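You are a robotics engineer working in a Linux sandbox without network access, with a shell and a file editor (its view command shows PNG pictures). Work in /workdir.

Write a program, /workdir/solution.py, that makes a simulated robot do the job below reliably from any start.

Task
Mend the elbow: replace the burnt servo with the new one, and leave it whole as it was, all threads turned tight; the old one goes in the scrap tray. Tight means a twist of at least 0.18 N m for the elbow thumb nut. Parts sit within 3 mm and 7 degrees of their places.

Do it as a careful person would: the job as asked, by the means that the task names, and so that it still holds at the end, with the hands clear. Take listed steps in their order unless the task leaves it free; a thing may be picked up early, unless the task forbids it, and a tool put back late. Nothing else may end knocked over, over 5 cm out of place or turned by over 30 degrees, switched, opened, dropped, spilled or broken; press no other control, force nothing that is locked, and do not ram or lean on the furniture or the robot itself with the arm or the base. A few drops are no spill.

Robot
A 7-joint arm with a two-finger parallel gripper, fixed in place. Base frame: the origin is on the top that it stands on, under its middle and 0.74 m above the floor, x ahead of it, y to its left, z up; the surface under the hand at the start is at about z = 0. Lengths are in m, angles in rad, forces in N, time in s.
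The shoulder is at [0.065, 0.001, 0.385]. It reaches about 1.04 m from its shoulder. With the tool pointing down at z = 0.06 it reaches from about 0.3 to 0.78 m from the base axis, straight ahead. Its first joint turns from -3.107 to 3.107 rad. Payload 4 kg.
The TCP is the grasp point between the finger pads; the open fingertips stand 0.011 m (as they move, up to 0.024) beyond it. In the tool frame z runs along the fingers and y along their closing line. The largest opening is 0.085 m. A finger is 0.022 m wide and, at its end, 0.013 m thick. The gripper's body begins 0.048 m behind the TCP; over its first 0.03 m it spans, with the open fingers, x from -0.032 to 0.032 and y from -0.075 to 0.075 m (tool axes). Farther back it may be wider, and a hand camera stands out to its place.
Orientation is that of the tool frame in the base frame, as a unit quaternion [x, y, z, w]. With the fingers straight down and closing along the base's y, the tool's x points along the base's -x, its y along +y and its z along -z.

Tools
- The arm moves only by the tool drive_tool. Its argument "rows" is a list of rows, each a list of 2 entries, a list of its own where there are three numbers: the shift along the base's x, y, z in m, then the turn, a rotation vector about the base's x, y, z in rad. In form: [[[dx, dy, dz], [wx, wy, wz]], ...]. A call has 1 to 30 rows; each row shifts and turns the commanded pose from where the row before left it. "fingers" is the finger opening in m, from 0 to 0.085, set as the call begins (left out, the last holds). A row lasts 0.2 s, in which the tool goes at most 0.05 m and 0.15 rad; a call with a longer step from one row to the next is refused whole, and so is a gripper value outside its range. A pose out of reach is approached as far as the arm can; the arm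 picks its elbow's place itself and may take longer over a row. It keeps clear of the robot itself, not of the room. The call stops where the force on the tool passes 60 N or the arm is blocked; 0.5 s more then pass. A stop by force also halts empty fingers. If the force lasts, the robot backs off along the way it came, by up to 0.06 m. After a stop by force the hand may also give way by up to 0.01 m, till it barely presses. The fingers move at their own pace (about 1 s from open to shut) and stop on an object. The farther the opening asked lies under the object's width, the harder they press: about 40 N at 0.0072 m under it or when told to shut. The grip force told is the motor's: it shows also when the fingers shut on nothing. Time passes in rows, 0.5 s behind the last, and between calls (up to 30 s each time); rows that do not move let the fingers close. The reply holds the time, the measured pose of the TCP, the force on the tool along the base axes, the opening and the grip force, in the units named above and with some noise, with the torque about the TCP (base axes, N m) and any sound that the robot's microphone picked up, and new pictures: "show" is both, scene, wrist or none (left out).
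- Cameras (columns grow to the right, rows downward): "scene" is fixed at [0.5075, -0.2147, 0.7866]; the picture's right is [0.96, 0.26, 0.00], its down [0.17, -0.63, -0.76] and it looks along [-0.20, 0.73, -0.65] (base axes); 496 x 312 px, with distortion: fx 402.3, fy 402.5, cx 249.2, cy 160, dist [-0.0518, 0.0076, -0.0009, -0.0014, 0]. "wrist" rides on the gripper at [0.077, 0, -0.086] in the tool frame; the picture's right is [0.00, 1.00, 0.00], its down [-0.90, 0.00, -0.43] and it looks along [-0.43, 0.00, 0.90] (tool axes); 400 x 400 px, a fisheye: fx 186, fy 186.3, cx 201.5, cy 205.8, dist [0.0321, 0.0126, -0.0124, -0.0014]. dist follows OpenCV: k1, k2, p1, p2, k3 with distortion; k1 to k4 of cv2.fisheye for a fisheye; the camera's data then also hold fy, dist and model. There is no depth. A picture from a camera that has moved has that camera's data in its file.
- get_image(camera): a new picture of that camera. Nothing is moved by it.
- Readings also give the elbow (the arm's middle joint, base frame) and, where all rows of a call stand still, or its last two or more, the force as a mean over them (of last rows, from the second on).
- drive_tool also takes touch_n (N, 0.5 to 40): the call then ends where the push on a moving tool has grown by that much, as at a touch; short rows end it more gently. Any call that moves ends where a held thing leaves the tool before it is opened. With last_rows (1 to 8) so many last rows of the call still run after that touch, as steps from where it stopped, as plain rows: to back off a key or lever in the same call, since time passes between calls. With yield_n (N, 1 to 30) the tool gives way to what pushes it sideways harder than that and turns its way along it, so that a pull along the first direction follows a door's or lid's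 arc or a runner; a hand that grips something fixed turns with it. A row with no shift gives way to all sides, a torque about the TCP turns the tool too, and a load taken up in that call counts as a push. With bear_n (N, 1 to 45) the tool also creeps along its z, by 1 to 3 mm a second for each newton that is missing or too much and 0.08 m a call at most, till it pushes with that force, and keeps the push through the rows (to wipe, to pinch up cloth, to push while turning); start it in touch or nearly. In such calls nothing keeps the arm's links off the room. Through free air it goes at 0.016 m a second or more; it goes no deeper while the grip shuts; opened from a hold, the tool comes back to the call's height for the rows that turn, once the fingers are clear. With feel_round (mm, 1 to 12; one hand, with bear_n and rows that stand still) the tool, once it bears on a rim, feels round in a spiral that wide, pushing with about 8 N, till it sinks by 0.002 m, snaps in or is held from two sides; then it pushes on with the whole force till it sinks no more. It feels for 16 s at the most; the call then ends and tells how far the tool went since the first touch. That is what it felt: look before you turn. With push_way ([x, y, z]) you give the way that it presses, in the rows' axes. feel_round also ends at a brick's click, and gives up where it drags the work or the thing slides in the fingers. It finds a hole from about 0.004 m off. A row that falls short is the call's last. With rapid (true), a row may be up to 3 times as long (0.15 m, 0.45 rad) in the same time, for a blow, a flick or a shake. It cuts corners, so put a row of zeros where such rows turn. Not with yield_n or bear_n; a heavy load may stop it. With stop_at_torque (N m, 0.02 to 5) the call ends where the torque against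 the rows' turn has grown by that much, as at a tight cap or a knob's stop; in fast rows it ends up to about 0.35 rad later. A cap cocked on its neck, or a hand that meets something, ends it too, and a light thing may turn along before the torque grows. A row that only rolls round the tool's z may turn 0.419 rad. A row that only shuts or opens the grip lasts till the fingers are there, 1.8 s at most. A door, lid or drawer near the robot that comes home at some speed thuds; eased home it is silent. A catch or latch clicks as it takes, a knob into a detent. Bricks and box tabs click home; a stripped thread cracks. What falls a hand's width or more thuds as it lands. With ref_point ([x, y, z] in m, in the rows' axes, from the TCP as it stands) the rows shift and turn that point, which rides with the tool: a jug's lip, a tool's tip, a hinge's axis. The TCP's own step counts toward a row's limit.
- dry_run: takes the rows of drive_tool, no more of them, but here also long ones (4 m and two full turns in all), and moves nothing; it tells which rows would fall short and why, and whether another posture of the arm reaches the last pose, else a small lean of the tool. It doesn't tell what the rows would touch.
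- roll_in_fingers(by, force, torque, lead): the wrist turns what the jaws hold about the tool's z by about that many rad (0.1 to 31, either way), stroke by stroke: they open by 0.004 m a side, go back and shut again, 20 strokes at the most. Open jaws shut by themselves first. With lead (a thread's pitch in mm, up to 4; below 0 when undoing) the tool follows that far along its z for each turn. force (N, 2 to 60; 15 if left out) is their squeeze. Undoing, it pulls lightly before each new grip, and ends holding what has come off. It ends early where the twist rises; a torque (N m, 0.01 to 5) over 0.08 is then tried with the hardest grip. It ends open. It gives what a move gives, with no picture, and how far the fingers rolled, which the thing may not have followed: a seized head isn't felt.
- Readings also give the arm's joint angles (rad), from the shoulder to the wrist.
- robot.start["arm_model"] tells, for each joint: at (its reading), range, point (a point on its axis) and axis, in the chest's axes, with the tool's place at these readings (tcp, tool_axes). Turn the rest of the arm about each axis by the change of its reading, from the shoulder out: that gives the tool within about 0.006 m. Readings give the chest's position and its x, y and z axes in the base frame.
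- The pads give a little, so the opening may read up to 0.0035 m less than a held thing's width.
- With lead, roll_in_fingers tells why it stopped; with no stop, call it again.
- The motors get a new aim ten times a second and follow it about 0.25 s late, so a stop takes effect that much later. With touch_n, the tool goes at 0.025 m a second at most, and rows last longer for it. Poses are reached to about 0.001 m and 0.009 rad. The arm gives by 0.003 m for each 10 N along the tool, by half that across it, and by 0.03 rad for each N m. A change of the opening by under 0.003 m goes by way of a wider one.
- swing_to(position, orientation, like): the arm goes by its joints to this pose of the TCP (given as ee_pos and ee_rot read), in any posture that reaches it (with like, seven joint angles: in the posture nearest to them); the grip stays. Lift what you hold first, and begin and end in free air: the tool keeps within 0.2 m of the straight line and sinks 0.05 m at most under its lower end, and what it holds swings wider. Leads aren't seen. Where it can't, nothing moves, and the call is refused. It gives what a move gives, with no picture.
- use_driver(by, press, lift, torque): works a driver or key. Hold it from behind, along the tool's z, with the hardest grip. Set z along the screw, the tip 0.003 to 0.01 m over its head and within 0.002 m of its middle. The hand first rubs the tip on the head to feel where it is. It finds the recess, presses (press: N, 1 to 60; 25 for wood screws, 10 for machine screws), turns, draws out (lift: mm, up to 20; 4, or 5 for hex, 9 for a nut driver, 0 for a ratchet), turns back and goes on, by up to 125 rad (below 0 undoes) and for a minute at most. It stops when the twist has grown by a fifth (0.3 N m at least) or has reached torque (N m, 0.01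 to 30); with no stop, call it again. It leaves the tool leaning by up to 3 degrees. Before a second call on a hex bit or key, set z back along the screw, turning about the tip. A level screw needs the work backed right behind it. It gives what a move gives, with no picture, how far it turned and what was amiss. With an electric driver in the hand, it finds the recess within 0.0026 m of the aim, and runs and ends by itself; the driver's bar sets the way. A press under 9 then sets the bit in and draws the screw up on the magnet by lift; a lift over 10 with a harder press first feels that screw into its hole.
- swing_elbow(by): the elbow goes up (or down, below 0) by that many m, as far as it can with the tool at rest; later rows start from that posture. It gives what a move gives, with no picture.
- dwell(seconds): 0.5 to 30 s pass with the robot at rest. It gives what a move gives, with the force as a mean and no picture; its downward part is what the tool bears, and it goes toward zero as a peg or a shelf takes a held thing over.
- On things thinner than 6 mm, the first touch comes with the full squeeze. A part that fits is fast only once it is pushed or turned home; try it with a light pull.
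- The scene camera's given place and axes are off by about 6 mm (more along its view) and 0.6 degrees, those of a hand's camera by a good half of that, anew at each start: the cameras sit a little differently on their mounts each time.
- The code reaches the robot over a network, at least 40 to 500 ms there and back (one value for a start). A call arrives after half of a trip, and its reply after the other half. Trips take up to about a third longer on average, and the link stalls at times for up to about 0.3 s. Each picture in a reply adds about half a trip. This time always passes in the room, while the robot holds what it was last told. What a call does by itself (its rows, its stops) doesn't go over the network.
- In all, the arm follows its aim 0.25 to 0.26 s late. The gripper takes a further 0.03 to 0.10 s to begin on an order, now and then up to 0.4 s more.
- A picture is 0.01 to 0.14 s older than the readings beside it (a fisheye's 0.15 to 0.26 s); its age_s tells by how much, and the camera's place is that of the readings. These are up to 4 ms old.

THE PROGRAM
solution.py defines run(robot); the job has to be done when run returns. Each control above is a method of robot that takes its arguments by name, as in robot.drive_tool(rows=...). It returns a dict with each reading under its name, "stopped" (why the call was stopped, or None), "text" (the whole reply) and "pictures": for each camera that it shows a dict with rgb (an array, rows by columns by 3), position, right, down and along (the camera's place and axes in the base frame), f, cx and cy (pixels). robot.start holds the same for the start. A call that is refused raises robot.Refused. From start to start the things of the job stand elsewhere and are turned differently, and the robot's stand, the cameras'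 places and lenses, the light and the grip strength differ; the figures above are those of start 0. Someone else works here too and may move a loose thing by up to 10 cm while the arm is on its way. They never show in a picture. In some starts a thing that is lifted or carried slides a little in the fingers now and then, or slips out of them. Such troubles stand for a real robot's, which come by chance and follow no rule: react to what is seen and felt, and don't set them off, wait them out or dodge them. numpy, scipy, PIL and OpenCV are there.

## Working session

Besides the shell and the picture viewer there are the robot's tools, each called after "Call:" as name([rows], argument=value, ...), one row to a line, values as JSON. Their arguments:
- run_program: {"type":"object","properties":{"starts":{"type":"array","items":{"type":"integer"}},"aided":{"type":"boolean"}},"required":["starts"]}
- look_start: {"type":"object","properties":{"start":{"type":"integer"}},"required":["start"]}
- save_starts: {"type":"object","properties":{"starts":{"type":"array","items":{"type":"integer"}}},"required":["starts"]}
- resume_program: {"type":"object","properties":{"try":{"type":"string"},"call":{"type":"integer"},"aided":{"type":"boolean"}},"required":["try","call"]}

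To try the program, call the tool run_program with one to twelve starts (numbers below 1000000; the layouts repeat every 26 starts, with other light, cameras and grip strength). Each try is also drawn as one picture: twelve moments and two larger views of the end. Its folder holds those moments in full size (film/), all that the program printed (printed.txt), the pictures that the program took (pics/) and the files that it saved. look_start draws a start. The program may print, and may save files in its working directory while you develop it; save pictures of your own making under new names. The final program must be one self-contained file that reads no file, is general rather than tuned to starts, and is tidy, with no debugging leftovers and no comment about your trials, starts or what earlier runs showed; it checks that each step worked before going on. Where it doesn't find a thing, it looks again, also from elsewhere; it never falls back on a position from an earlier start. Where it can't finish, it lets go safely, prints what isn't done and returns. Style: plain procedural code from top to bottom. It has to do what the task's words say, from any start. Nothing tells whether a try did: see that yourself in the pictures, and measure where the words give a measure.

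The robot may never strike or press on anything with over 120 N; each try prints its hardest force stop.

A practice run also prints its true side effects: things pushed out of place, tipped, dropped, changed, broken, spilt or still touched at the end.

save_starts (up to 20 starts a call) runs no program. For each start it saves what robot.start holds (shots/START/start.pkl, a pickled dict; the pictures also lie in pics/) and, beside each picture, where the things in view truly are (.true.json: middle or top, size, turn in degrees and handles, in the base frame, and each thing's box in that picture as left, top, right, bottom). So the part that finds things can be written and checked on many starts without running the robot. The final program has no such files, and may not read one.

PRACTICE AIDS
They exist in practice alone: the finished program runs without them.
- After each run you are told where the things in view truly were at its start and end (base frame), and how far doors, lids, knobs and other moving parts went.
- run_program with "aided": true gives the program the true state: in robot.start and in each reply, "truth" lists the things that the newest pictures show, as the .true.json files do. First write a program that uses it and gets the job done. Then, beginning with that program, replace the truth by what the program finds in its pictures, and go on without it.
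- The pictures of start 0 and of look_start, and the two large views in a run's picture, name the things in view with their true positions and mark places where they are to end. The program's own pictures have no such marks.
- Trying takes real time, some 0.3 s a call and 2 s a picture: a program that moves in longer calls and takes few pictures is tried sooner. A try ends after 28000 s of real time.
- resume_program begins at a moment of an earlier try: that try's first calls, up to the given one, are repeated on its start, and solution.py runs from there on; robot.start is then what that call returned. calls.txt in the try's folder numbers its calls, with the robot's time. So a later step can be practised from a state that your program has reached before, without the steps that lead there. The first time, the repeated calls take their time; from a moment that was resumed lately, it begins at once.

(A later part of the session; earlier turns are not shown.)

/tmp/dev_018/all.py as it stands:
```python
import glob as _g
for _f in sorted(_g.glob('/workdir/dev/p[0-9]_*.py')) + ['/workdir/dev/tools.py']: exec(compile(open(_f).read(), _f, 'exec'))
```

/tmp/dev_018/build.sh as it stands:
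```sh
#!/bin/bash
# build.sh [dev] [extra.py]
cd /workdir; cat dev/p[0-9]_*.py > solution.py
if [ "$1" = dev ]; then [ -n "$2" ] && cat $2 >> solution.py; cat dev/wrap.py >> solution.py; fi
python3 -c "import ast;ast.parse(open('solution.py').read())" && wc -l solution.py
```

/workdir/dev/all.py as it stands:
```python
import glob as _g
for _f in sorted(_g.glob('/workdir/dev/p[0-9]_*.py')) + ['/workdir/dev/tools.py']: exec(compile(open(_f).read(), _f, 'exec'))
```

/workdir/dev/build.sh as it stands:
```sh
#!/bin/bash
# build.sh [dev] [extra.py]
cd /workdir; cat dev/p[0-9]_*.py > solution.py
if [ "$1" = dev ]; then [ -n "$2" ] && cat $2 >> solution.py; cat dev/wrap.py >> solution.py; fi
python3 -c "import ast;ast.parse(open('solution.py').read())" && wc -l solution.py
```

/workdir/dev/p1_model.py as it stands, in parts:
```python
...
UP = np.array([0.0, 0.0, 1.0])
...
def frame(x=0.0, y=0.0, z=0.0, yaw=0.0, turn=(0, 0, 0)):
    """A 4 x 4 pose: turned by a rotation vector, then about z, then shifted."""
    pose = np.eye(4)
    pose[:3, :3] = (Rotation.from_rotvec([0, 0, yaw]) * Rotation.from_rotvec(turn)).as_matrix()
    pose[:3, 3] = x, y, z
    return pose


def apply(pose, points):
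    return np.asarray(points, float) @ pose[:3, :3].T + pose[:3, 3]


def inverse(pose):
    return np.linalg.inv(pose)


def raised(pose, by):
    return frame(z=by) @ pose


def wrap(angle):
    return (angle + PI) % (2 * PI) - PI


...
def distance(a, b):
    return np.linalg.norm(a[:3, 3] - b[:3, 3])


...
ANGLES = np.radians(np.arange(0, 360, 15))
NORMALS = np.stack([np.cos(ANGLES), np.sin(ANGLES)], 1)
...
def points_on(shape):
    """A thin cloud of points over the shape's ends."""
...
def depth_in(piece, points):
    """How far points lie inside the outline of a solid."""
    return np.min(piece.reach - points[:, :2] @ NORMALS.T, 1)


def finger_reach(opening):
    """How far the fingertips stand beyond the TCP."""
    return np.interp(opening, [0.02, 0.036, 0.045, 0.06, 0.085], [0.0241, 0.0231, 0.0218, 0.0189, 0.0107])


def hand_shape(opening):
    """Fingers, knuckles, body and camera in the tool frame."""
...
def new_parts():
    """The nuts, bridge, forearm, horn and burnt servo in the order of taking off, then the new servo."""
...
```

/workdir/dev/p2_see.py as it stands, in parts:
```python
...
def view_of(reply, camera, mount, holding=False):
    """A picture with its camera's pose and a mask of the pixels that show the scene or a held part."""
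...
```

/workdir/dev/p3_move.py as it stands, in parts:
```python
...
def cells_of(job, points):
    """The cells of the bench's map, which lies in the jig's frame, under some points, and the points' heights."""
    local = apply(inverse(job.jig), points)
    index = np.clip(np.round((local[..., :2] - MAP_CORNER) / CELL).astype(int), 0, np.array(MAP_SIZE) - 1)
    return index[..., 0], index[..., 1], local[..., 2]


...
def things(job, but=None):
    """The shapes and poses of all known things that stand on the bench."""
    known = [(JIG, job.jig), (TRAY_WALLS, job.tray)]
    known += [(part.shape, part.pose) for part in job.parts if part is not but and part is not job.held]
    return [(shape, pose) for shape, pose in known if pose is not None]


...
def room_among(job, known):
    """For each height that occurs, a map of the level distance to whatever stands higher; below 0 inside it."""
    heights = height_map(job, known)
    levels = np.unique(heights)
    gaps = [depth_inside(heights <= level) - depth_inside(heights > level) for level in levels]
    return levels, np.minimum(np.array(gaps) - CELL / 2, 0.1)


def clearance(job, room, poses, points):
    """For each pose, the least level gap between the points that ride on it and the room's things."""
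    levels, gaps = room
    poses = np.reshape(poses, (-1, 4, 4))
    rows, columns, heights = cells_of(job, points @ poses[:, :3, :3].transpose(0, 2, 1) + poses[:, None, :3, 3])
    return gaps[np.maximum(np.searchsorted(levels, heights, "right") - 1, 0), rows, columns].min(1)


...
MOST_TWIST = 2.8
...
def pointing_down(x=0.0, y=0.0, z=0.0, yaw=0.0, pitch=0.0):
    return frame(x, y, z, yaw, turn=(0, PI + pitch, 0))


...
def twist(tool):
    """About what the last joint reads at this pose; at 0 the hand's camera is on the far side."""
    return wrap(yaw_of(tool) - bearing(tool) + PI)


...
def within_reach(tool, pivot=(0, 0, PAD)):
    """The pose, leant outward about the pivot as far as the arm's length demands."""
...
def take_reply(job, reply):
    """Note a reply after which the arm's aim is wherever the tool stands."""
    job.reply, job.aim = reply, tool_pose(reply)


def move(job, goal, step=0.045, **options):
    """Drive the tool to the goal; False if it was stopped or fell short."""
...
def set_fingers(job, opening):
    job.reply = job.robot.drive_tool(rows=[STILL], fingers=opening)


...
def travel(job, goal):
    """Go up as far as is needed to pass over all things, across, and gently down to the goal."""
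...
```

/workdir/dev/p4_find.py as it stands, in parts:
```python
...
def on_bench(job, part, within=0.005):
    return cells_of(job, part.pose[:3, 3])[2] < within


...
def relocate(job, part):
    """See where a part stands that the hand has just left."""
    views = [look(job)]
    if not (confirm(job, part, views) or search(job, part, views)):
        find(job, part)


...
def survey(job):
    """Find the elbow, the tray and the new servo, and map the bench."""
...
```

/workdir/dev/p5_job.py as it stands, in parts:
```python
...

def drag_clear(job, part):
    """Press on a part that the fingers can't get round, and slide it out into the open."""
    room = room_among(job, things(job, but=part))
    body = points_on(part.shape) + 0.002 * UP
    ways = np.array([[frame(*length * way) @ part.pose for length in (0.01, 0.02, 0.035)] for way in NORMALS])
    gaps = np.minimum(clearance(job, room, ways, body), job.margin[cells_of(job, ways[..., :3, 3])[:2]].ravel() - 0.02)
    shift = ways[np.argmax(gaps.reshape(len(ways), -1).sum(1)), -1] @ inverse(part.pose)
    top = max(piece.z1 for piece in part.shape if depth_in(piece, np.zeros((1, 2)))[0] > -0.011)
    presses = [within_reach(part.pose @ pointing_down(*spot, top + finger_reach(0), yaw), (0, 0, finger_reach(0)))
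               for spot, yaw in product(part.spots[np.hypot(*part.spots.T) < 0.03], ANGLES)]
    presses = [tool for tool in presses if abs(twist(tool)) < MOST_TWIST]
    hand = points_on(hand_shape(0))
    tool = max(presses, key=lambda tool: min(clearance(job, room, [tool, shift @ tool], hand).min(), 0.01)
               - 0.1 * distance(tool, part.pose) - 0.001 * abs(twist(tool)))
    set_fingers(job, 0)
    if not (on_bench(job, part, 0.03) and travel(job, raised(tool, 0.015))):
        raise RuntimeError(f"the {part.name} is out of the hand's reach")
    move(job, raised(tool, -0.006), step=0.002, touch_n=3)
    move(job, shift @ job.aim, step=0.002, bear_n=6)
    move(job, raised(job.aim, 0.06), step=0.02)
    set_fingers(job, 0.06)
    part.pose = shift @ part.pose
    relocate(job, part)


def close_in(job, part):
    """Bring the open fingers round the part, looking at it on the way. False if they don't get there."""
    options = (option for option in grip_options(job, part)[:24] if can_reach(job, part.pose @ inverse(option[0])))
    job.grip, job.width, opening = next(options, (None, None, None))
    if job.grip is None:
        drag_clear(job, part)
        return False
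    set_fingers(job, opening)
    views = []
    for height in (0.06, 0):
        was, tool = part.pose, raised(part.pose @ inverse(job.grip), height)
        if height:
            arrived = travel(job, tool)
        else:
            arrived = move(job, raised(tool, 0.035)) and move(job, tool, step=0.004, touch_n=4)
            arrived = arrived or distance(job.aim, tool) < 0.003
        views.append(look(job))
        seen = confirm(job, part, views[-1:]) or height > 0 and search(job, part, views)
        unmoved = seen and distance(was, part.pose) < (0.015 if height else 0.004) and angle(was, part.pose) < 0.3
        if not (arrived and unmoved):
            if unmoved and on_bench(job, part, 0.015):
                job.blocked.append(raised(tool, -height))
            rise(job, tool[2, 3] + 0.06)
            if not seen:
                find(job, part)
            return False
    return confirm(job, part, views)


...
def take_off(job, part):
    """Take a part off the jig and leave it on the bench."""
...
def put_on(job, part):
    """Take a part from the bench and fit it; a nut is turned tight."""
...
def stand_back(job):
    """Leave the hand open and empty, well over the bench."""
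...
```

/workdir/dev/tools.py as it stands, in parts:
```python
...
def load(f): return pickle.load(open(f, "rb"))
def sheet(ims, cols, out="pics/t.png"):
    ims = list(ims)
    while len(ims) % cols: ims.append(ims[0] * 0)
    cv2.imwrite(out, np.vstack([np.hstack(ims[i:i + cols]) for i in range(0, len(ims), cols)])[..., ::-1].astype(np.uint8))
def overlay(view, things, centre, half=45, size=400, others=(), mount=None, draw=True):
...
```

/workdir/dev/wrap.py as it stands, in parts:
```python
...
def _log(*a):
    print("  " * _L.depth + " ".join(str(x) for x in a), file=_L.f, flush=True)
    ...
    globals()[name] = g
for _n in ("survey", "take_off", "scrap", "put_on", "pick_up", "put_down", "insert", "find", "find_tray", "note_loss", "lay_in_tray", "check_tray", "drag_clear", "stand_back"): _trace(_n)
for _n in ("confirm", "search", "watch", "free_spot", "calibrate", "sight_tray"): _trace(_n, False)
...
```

View /workdir/pics/t.png

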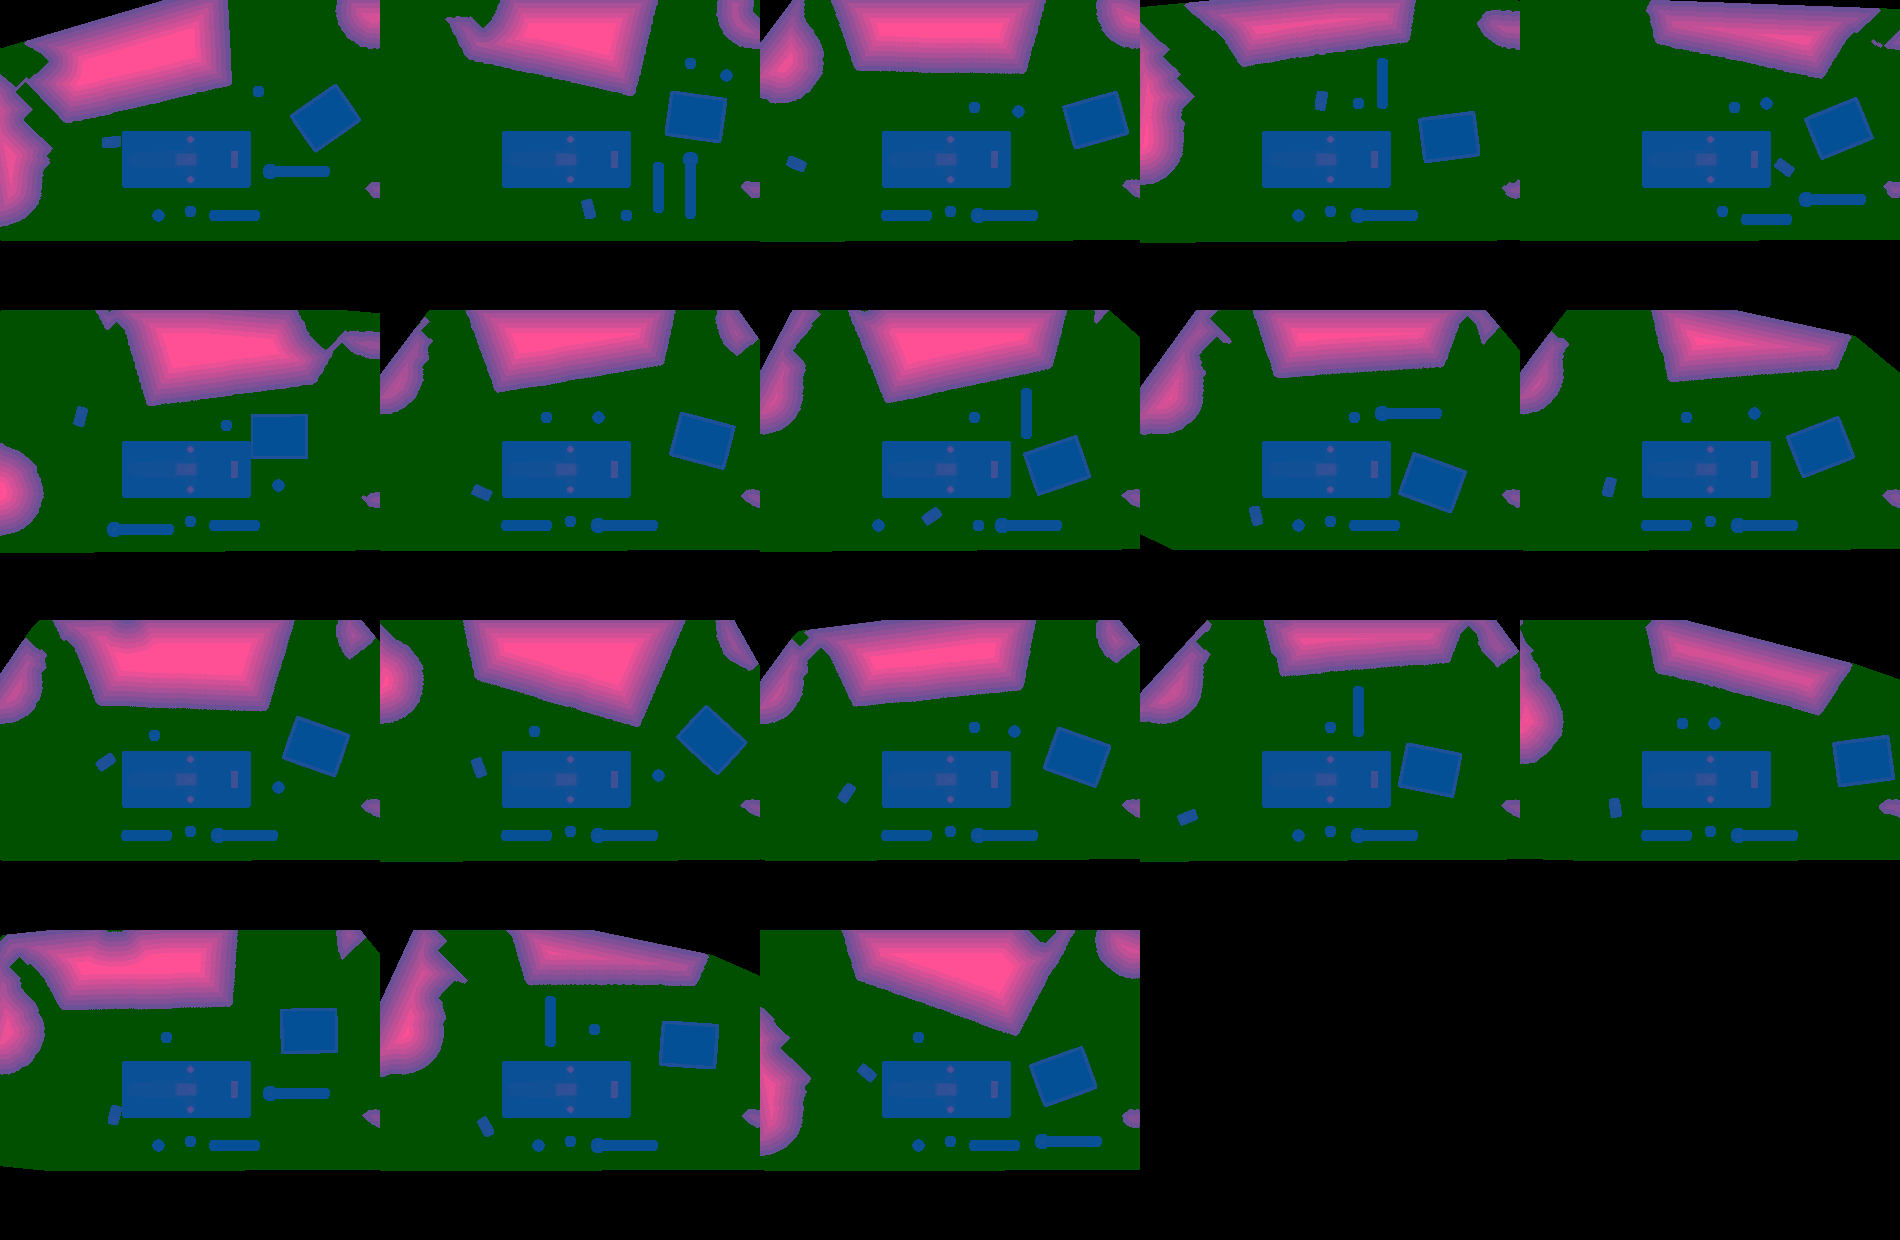

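```bash
cd /workdir && python3 - <<'E'
s=open('dev/p5_job.py').read()
a=s.index('def drag_clear'); b=s.index('def close_in')
s=s[:a]+'''def way_out(job, part):
    """The level shift that brings a part farthest into the open."""
    room, body = room_among(job, things(job, but=part)), points_on(part.shape) + 0.002 * UP
    ways = np.array([[frame(*length * way) @ part.pose for length in (0.01, 0.02, 0.035)] for way in NORMALS])
    margins = job.margin[cells_of(job, ways[..., :3, 3])[:2]]
    gaps = np.minimum(clearance(job, room, ways, body).reshape(margins.shape), margins - 0.02)
    return ways[np.argmax(gaps.sum(1)), -1] @ inverse(part.pose)


def drag(job, part, shift):
    """Press on a part with the shut fingers and slide it over the bench."""
    room, hand, tip = room_among(job, things(job, but=part)), points_on(hand_shape(0)), finger_reach(0)
    top = max(piece.z1 for piece in part.shape if depth_in(piece, np.zeros((1, 2)))[0] > -0.011)
    presses = [within_reach(part.pose @ pointing_down(*spot, top + tip, yaw), (0, 0, tip))
               for spot, yaw in product(part.spots[np.hypot(*part.spots.T) < 0.03], ANGLES)]
    tool = max((tool for tool in presses if abs(twist(tool)) < MOST_TWIST),
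               key=lambda tool: min(clearance(job, room, [tool, shift @ tool], hand).min(), 0.01)
               - 0.1 * distance(tool, part.pose) - 0.001 * abs(twist(tool)))
    set_fingers(job, 0)
    if not (on_bench(job, part, 0.03) and travel(job, raised(tool, 0.015))):
        raise RuntimeError(f"the {part.name} is out of the hand's reach")
    move(job, raised(tool, -0.006), step=0.002, touch_n=3)
    move(job, shift @ job.aim, step=0.002, bear_n=6)
    move(job, raised(job.aim, 0.06), step=0.02)
    set_fingers(job, 0.06)
    part.pose = shift @ part.pose
    relocate(job, part)


'''+s[b:]
s=s.replace("        drag_clear(job, part)\n","        drag(job, part, way_out(job, part))\n")
open('dev/p5_job.py','w').write(s)
w=open('dev/wrap.py').read().replace('"drag_clear"','"drag"');open('dev/wrap.py','w').write(w)
E
cat > dev/extra.py <<'E'
def run(robot):
    job = SimpleNamespace(robot=robot, parts=new_parts(), mount=np.zeros(6), jig=None, tray=None, held=None, blocked=[])
    take_reply(job, robot.start)
    survey(job)
    *nuts, bridge, forearm, horn, burnt_servo, new_servo = job.parts
    for part in (*nuts, bridge, forearm):
        take_off(job, part)
    for part in (forearm, bridge):
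        for k in range(2):
            L = inverse(job.jig) @ part.pose
            pts = apply(L, points_on(part.shape))
            if abs(L[1, 3]) < 0.08: break
            s = np.sign(L[1, 3]); gap = (s * pts[:, 1]).min() - 0.07
            _log("GAP", gap)
            if gap < 0.008: break
            dx = np.clip(L[0, 3], -0.1, 0.06) - L[0, 3]
            drag(job, part, job.jig @ frame(dx, -s * (gap - 0.005)) @ inverse(job.jig))
        put_on(job, part)
    drag(job, new_servo, frame(0.03, 0))
    drag(job, new_servo, frame(0, 0.03))
    drag(job, nuts[0], frame(0, 0.03))
    stand_back(job)
E
dev/build.sh dev dev/extra.py
```

```text
1349 solution.py
```

Call:
run_program(starts=[105,108], aided=true)

```text
start 105: the program ran to its end; ended at 652 s after 125 calls; force stops 0; side effects: none; picture: runs/022_start105/film.png
truly, at the start (base frame, m): new servo middle [0.391, -0.04, 0.022], turned -160.0 degrees; forearm link middle [0.552, 0.204, 0.083], turned 45.0 degrees; bearing bridge middle [0.506, 0.158, 0.089], turned 45.0 degrees; elbow thumb nut middle [0.542, 0.123, 0.102], turned 45.0 degrees; elbow thumb nut middle [0.471, 0.194, 0.102], turned 45.0 degrees; burnt servo middle [0.499, 0.151, 0.044], turned 45.0 degrees; scrap top [0.688, 0.445, 0.004], turned 30.0 degrees; elbow leaflet middle [0.287, 0.388, 0.133], turned 55.0 degrees
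truly, at the end (base frame, m): new servo middle [0.391, -0.04, 0.022], turned -160.0 degrees; servo horn middle [0.507, 0.158, 0.069], turned 45.0 degrees; forearm link middle [0.656, 0.165, 0.012], turned 45.0 degrees; bearing bridge middle [0.528, -0.018, 0.005], turned -45.0 degrees; elbow thumb nut middle [0.6, 0.065, 0.008], turned -47.0 degrees; elbow thumb nut middle [0.457, 0.291, 0.008], turned 132.0 degrees; burnt servo middle [0.499, 0.15, 0.044], turned 45.0 degrees; scrap top [0.688, 0.445, 0.004], turned 30.0 degrees; scrap tray middle [0.688, 0.445, 0.018], turned 30.0 degrees; output flange middle [0.867, 0.42, 0.029], turned 58.0 degrees; elbow leaflet middle [0.287, 0.388, 0.133], turned 55.0 degrees
n(job, part)
    ~~~~~~^^^^^^^^^^^
  File "solution.py", line 1328, in g
    try: res = fn(job, *a, **k)
               ~~^^^^^^^^^^^^^^
  File "solution.py", line 1207, in put_on
    if not pick_up(job, part):
           ~~~~~~~^^^^^^^^^^^
  File "solution.py", line 1331, in g
    elif name in ("watch", "pick_up"): _log("<", name, res, "grip", np.round(job.grip[:3, 3] * 1000, 1), np.round(np.degrees(job.grip[:2, 2]), 1), _rel(tool_pose(job.reply) @ job.grip), _true(part) if name == "watch" else "", "shares", _L.shares[:1], max(_L.shares[1:] or [0]))
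                                                                             ~~~~~~~~^^^^^^^
TypeError: 'NoneType' object is not subscriptable

calls 125 cpu 45

start 108: the program ran to its end; ended at 607 s after 103 calls; force stops 0; side effects: none; picture: runs/022_start108/film.png
truly, at the start (base frame, m): new servo middle [0.386, -0.056, 0.022], turned -30.0 degrees; forearm link middle [0.482, 0.204, 0.083], turned 45.0 degrees; bearing bridge middle [0.436, 0.158, 0.089], turned 45.0 degrees; elbow thumb nut middle [0.471, 0.123, 0.102], turned 45.0 degrees; elbow thumb nut middle [0.4, 0.194, 0.102], turned 45.0 degrees; burnt servo middle [0.428, 0.151, 0.044], turned 45.0 degrees; scrap top [0.639, 0.318, 0.004], turned 25.0 degrees; scrap tray middle [0.639, 0.318, 0.018], turned 25.0 degrees; elbow leaflet middle [0.245, 0.441, 0.133], turned 49.0 degrees; output flange middle [0.796, 0.42, 0.029], turned 58.0 degrees
truly, at the end (base frame, m): new servo middle [0.386, -0.056, 0.022], turned -30.0 degrees; forearm link middle [0.482, 0.204, 0.083], turned 45.0 degrees; bearing bridge middle [0.436, 0.158, 0.089], turned 45.0 degrees; elbow thumb nut middle [0.487, 0.012, 0.008], turned 45.0 degrees; elbow thumb nut middle [0.482, 0.201, 0.02], turned 87.0 degrees; burnt servo middle [0.428, 0.151, 0.044], turned 45.0 degrees; scrap top [0.639, 0.318, 0.004], turned 25.0 degrees; scrap tray middle [0.639, 0.318, 0.018], turned 25.0 degrees; output flange middle [0.796, 0.42, 0.029], turned 58.0 degrees
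^
  File "solution.py", line 1154, in take_off
    put_down(job)
    ~~~~~~~~^^^^^
  File "solution.py", line 1328, in g
    try: res = fn(job, *a, **k)
               ~~^^^^^^^^^^^^^^
  File "solution.py", line 1107, in put_down
    return note_loss(job)
  File "solution.py", line 1328, in g
    try: res = fn(job, *a, **k)
               ~~^^^^^^^^^^^^^^
  File "solution.py", line 1003, in note_loss
    find(job, part)
    ~~~~^^^^^^^^^^^
  File "solution.py", line 1328, in g
    try: res = fn(job, *a, **k)
               ~~^^^^^^^^^^^^^^
  File "solution.py", line 806, in find
    raise RuntimeError(f"the {part.name} is nowhere to be seen")
RuntimeError: the back nut is nowhere to be seen

calls 103 cpu 33
```

```bash
cd /workdir && grep -n -A60 "GAP" runs/022_start105/log.txt | cut -c1-230 | head -70; echo; grep -n -A40 "pick_up back nut" runs/022_start108/log.txt | cut -c1-230 | sed -n 10,50p
```

```text
144:GAP 0.052448734048635814
145-> drag forearm
146-  #107 t613 drive 1 {'fingers': 0} (119.6 -137.6 75.7 y179.3 t0.6) F [0.9, -0.1, -0.2] w0.0 q7 0.33 el 0.55  mean force: [-0.12, -0.07, -0.05]
147-  #108 t614 drive 1  (119.6 -137.6 75.7 y179.3 t0.6) F [0.3, -0.3, 0.4] w0.0 q7 0.33 el 0.55  mean force: [-0.01, 0.14, -0.3]
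148-  #109 t618 drive 13  (141.0 -142.0 75.1 y89.9 t0.0) F [0.4, -0.3, -0.4] w0.0 q7 -1.03 el 0.54  
149-  #110 t619 drive 2 {'touch_n': 4} (140.3 -141.6 50.5 y90.0 t0.0) F [0.5, -0.3, -0.1] w0.0 q7 -1.03 el 0.53  
150-  #111 t622 drive 11 {'touch_n': 3} (141.0 -142.0 35.5 y90.0 t0.0) F [-0.9, 0.7, 0.8] w0.0 q7 -1.03 el 0.52 STOP stopped in row 10: the force on the tool changed by as much as was ask 
151-  #112 t628 drive 30 {'bear_n': 6} (95.2 -104.7 35.6 y89.9 t0.2) F [1.1, 0.3, 5.7] w0.0 q7 -1.05 el 0.56  
152-  #113 t631 drive 9 {'bear_n': 6} (81.3 -93.6 35.6 y90.0 t0.3) F [2.4, 0.9, 5.1] w0.0 q7 -1.05 el 0.58  
153-  #114 t632 drive 3  (79.1 -92.5 90.9 y90.0 t0.3) F [0.6, -0.8, 0.0] w0.0 q7 -1.05 el 0.61  
154-  #115 t634 drive 1 {'fingers': 0.06} (79.0 -92.4 90.4 y90.0 t0.3) F [0.1, -1.1, 0.8] w59.9 q7 -1.05 el 0.61  mean force: [0.24, -0.07, -0.09]
155-  #116 t634 drive 1 {'show': 'wrist'} (79.0 -92.4 90.4 y90.0 t0.3) F [0.2, 0.1, 0.2] w59.9 q7 -1.05 el 0.61  
156-  < confirm forearm True (60.9 -92.5 -0.0 y-0.1 t0.0) TRUE (61.6 -91.7 -0.1 y-0.2 t0.1) tilt 0 shares [0.98]
157:GAP 0.004633863225051757
158-> put_on forearm
159-  > pick_up forearm
160-    > drag forearm
161-      #117 t638 drive 1 {'fingers': 0} (79.0 -92.4 90.4 y90.0 t0.3) F [-0.5, -0.1, 0.4] w0.2 q7 -1.05 el 0.61  mean force: [-0.12, -0.16, 0.18]
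162-      #118 t638 drive 1  (79.0 -92.4 90.4 y90.0 t0.3) F [0.0, 0.9, 0.2] w0.2 q7 -1.05 el 0.61  mean force: [-0.06, 0.15, -0.3]
163-      #119 t639 drive 1  (80.1 -91.7 92.7 y90.0 t0.3) F [-0.2, 0.5, 0.3] w0.2 q7 -1.05 el 0.61  
164-      #120 t642 drive 3 {'touch_n': 4} (81.1 -90.9 50.0 y90.0 t0.3) F [0.1, 0.1, -0.3] w0.2 q7 -1.05 el 0.59  
165-      #121 t644 drive 11 {'touch_n': 3} (81.3 -92.1 35.7 y90.0 t0.3) F [0.5, 0.0, 1.5] w0.2 q7 -1.05 el 0.58 STOP stopped in row 10: the force on the tool changed by as much as was ask 
166-      #122 t648 drive 18 {'bear_n': 6} (115.7 -101.9 35.7 y89.9 t0.3) F [-0.8, -1.5, 6.0] w0.2 q7 -1.06 el 0.55  
167-      #123 t650 drive 4  (114.9 -99.9 91.9 y90.0 t0.3) F [-0.3, 1.1, -0.3] w0.2 q7 -1.06 el 0.59  
168-      #124 t651 drive 1 {'fingers': 0.06} (115.1 -99.9 92.1 y90.0 t0.3) F [0.2, -0.8, 0.3] w60.7 q7 -1.06 el 0.59  mean force: [-0.11, 0.06, 0.12]
169-      #125 t652 drive 1 {'show': 'wrist'} (115.1 -99.9 92.1 y90.0 t0.3) F [-0.2, -0.2, 0.0] w60.7 q7 -1.06 el 0.59  
170-      < confirm forearm True (95.0 -102.2 -0.0 y-0.1 t0.0) TRUE (95.5 -100.3 -0.2 y-0.2 t0.1) tilt 0 shares [0.99]
171-Traceback (most recent call last):
172-  File "solution.py", line 1347, in run
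173-    try: _run(_Proxy(robot))
174-         ~~~~^^^^^^^^^^^^^^^
175-  File "solution.py", line 1278, in run
176-    put_on(job, part)
177-    ~~~~~~^^^^^^^^^^^
178-  File "solution.py", line 1328, in g
179-    try: res = fn(job, *a, **k)
180-               ~~^^^^^^^^^^^^^^
181-  File "solution.py", line 1207, in put_on
182-    if not pick_up(job, part):
183-           ~~~~~~~^^^^^^^^^^^
184-  File "solution.py", line 1331, in g
185-    elif name in ("watch", "pick_up"): _log("<", name, res, "grip", np.round(job.grip[:3, 3] * 1000, 1), np.round(np.degrees(job.grip[:2, 2]), 1), _rel(tool_pose(job.reply) @ job.grip), _true(part) if name == "watch" else "", 
186-                                                                             ~~~~~~~~^^^^^^^
187-TypeError: 'NoneType' object is not subscriptable
188-

64-    #49 t300 drive 1 {'show': 'wrist'} (0.6 49.4 121.0 y-179.9 t0.2) F [0.1, -0.5, -0.3] w44.3 q7 0.00 el 0.71  
65-    < confirm back nut True (0.2 50.4 94.7 y-0.0 t0.1) TRUE (0.1 51.7 94.7 y-0.0 t0.1) tilt 0 shares [0.71]
66-    < confirm back nut True (0.5 50.4 95.0 y-0.0 t0.1) TRUE (0.1 51.7 94.7 y-0.0 t0.1) tilt 0 shares [0.8]
67-    #50 t378 roll_ 0 {'by': -31, 'force': 25, 'torque': 0.6, 'lead': -1} (0.1 51.0 123.4 y19.8 t0.9) F [0.8, 0.7, 0.2] w41.0 q7 2.75 el 0.63  mean force: [-0.1, 0.02, 0.05] | fingers rolled: -16.057 | strokes: 6
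68-    #51 t448 roll_ 0 {'by': -31, 'force': 25, 'torque': 0.6, 'lead': -1} (-0.2 51.1 125.9 y19.8 t0.1) F [0.1, -0.4, 0.0] w41.0 q7 2.73 el 0.63  mean force: [-0.22, -0.05, -0.15] | fingers rolled: -12.566 | strokes: 5
69-    #52 t499 roll_ 0 {'by': -31, 'force': 25, 'torque': 0.6, 'lead': -1} (-0.1 51.2 133.6 y19.6 t0.6) F [-0.5, -0.1, -0.5] w27.6 q7 2.73 el 0.64 STOP it has come off its thread and is still held fingers rolled: -9.425 | strokes
70-    #53 t500 drive 1 {'fingers': 0} (-0.1 51.2 133.5 y19.6 t0.6) F [-0.4, -0.2, -0.2] w27.6 q7 2.73 el 0.64  mean force: [-0.05, 0.3, 0.17]
71-    #54 t501 drive 1 {'show': 'wrist'} (-0.1 51.2 133.6 y19.6 t0.6) F [-0.8, 0.0, -0.5] w27.6 q7 2.73 el 0.64  
72-    #55 t503 drive 6 {'touch_n': 15} (0.1 50.1 150.4 y19.6 t0.7) F [0.1, -0.5, -0.2] w27.6 q7 2.77 el 0.65  
73-  < pick_up True grip [-0.2 -1.  28.4] [ 0.1 -0.1] (0.8 48.9 122.0 y-160.6 t0.6)  shares [0.8] 0.75
74-  > put_down back nut
75-    < free_spot back nut (60.0 130.0 0.0 y-90.0 t0.0)
76-    #57 t506 drive 1  (-0.0 50.4 150.0 y19.6 t0.6) F [-0.2, 0.3, 0.3] w27.6 q7 2.77 el 0.65  mean force: [0.06, 0.0, -0.22]
77-    #58 t508 swing 0 {'by': 0.3} (-0.4 51.3 150.2 y19.6 t0.6) F [-1.1, -0.6, -0.6] w27.6 q7 3.05 el 0.70  out of reach, approached as far as the arm can: row 1
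78-    #59 t515 drive 30  (47.3 110.8 150.2 y157.2 t0.5) F [-0.1, 0.4, -0.7] w27.4 q7 -0.04 el 0.72  
79-    #60 t518 drive 9  (59.8 128.6 150.0 y90.4 t0.4) F [-0.6, 0.0, -0.2] w27.4 q7 -0.96 el 0.70  
80-    #61 t519 swing 0 {'by': 0.3} (60.0 128.5 150.1 y90.5 t0.3) F [-0.6, 0.1, -0.3] w0.0 q7 -1.21 el 0.71  out of reach, approached as far as the arm can: row 1 | heard: thud
81-    #62 t520 drive 5 {'touch_n': 4} (59.8 128.6 150.1 y90.5 t0.3) F [-0.8, 0.5, 0.0] w0.0 q7 -1.21 el 0.71 STOP stopped in row 1: the held thing left the tool; the commanded pose is  
82-    > note_loss back nut
83-      #63 t521 drive 1  (60.3 129.2 159.5 y90.5 t0.3) F [-0.4, 0.7, 0.2] w0.0 q7 -1.22 el 0.72  
84-      #64 t523 drive 1 {'fingers': 0.07} (60.0 129.0 160.0 y90.5 t0.3) F [-1.0, 1.0, 0.3] w70.2 q7 -1.22 el 0.72  mean force: [-0.01, -0.14, -0.15]
85-      > find back nut
86-        #65 t524 drive 2  (60.7 128.2 222.8 y90.5 t0.4) F [-0.1, 0.0, 0.7] w69.6 q7 -1.26 el 0.74  
87-        #66 t528 drive 12  (60.1 128.4 219.2 y176.5 t0.2) F [-0.1, 0.3, 0.3] w70.0 q7 -0.03 el 0.75  
88-        #67 t529 drive 1 {'show': 'wrist'} (60.1 128.4 219.1 y176.5 t0.2) F [0.7, -0.6, -0.7] w70.0 q7 -0.03 el 0.75  
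89-        < search back nut False (60.9 128.7 121.7 y-89.7 t0.1) TRUE (62.9 -1.3 12.6 y42.0 t0.1) tilt 0 shares [0.02]
90-        #68 t531 drive 3  (60.4 127.9 350.7 y176.5 t0.3) F [0.5, 0.1, -1.1] w69.6 q7 -0.02 el 0.78  
91-        #69 t532 drive 1  (61.1 128.3 350.6 y176.5 t0.2) F [0.4, 0.2, -0.8] w70.1 q7 -0.02 el 0.78  
92-        #70 t533 drive 1 {'show': 'wrist'} (61.1 128.2 350.7 y176.5 t0.2) F [0.5, 0.0, 0.5] w70.1 q7 -0.02 el 0.78  
93-        < search back nut False (60.9 128.7 121.7 y-89.7 t0.1) TRUE (62.9 -1.3 12.6 y42.0 t0.1) tilt 0 shares []
94-        #71 t534 drive 1  (61.0 128.3 350.7 y176.5 t0.2) F [0.2, 0.1, -0.3] w70.1 q7 -0.02 el 0.78  mean force: [0.19, 0.28, 0.07]
95-        #72 t538 drive 13  (60.9 128.6 349.3 y-93.3 t0.1) F [-0.3, -0.9, -0.8] w69.4 q7 1.43 el 0.77  
```

View /workdir/runs/022_start108/film.png

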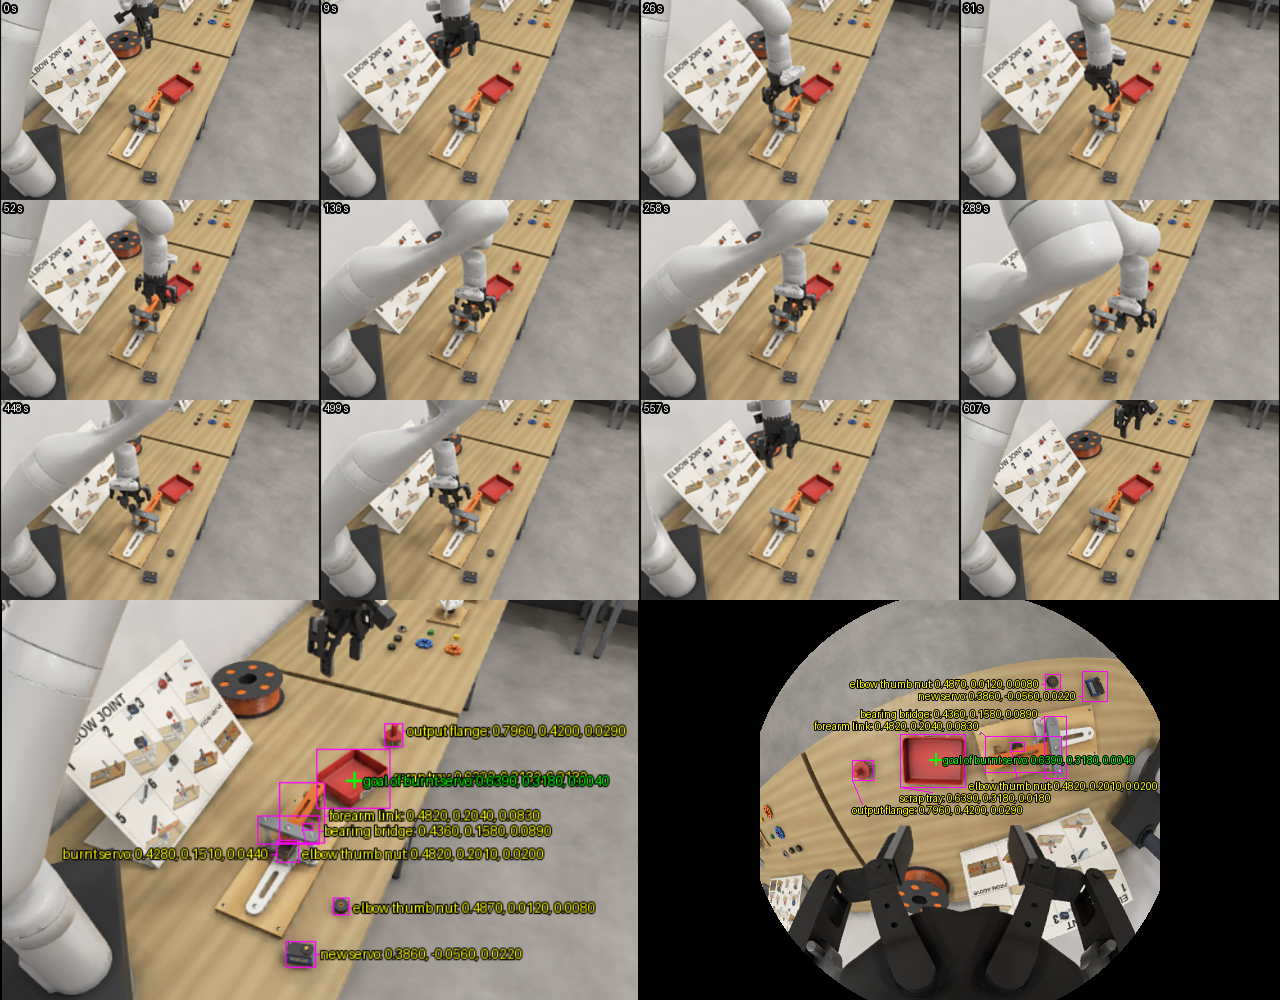

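```bash
cd /workdir && for f in runs/018_*/log.txt runs/021_*/log.txt runs/022_*/log.txt; do grep -B4 -A40 "> note_loss" $f | grep -E "note_loss|< find|w0\.[0-9] .*(thud|left)" | cut -c1-200 | sed "s|^ *|$(echo $f | cut -d/ -f2) |"; done
```

```text
018_start18 #35 t287 drive 10  (50.0 180.9 168.8 y90.2 t0.6) F [0.0, 0.8, 0.4] w0.2 q7 1.83 el 0.55  heard: thud
018_start18 #36 t288 drive 6 {'touch_n': 4} (49.8 180.5 168.8 y90.3 t0.6) F [-0.4, 0.0, 0.1] w0.2 q7 1.83 el 0.55 STOP stopped in row 1: the held thing left the tool; the commanded pose is  
018_start18 > note_loss front nut
018_start18 < find front nut None (114.8 365.5 -0.0 y88.0 t0.0) TRUE (48.3 180.8 0.4 y69.0 t0.0) tilt 0 shares [0.46]
021_start105 #39 t301 drive 6 {'touch_n': 4} (-60.5 120.5 54.1 y90.0 t0.4) F [0.5, 0.7, 0.2] w0.0 q7 -0.59 el 0.67 STOP stopped in row 6: the held thing left the tool; the commanded pose is  
021_start105 > note_loss front nut
021_start105 < find front nut None (-62.5 120.0 0.0 y-94.4 t0.1) TRUE (-62.3 121.3 0.8 y-113.4 t0.1) tilt 0 shares [0.84]
021_start105 #62 t529 drive 26  (-109.3 -102.1 151.4 y-149.1 t0.3) F [0.1, 0.1, 0.1] w0.0 q7 1.20 el 0.71 STOP stopped in row 24: the held thing left the tool; the commanded pose is heard: thud
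021_start105 > note_loss back nut
021_start105 < find back nut None (-25.3 21.2 12.0 y35.3 t0.1) TRUE (-62.3 121.3 0.8 y-113.4 t0.1) tilt 0 shares [0.8, 0.89]
021_start105 < find back nut None (-149.5 -194.4 0.0 y28.4 t0.1) TRUE (-150.2 -191.3 0.3 y-139.4 t0.1) tilt 0 shares [0.84]
021_start123 #159 t724 drive 22  (-227.1 -59.1 108.8 y169.9 t0.7) F [-0.6, -0.5, 0.4] w0.2 q7 0.10 el 0.72 STOP stopped in row 10: the held thing left the tool; the commanded pose is 
021_start123 > note_loss new servo
021_start123 < find new servo None (-294.8 -78.4 -0.0 y-130.7 t0.0) TRUE (-295.4 -77.5 -0.0 y-131.0 t0.0) tilt 0 shares [0.7, 0.75, 0.34, 0.35, 0.4, 0.41]
021_start123 #178 t758 drive 18  (-145.4 -36.5 111.0 y-151.6 t0.1) F [0.0, -0.7, 0.5] w0.0 q7 0.44 el 0.70 STOP stopped in row 11: the held thing left the tool; the commanded pose is 
021_start123 > note_loss new servo
021_start123 < find new servo None (-213.7 -57.7 -0.0 y-92.5 t0.0) TRUE (-215.5 -57.0 -0.0 y-92.0 t0.0) tilt 0 shares [0.74]
021_start129 #38 t284 drive 5 {'touch_n': 4} (191.7 -88.1 147.2 y-179.8 t0.1) F [-0.1, -0.7, -0.5] w0.0 q7 0.07 el 0.62 STOP stopped in row 1: the held thing left the tool; the commanded pose is  
021_start129 > note_loss front nut
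021_start129 < find front nut None (188.2 -84.4 -0.0 y2.5 t0.0) TRUE (188.7 -84.9 0.3 y137.9 t0.0) tilt 0 shares [0.81]
022_start108 #61 t519 swing 0 {'by': 0.3} (60.0 128.5 150.1 y90.5 t0.3) F [-0.6, 0.1, -0.3] w0.0 q7 -1.21 el 0.71  out of reach, approached as far as the arm can: row 1 | heard: thud
022_start108 #62 t520 drive 5 {'touch_n': 4} (59.8 128.6 150.1 y90.5 t0.3) F [-0.8, 0.5, 0.0] w0.0 q7 -1.21 el 0.71 STOP stopped in row 1: the held thing left the tool; the commanded pose is  
022_start108 > note_loss back nut
```

```bash
cd /workdir && cat > /tmp/e.py <<'E'
exec(open('dev/all.py').read())
ims=[]
for f in sorted(glob.glob("runs/022_start108/c*.pkl"))[-14:][:8]:
    r=load(f); st=r["_state"]; v=view_of(r,"wrist",st["mount"])
    ims.append(overlay(v,[],apply(st["jig"],[.063,0,.02]),half=40,size=320,draw=False))
sheet(ims,4)
print([t for t in r["truth"] if "nut" in t["name"]])
E
python3 /tmp/e.py
```

```text
[{'name': 'elbow thumb nut', 'centre': [0.487, 0.012, 0.008], 'size': [0.028, 0.028, 0.015], 'yaw': 45.0, 'tilt': 0, 'foot_top_z': [0.0, 0.015]}, {'name': 'elbow thumb nut', 'centre': [0.482, 0.201, 0.02], 'size': [0.028, 0.028, 0.015], 'yaw': 87.0, 'tilt': 0, 'foot_top_z': [0.012, 0.027]}]
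```

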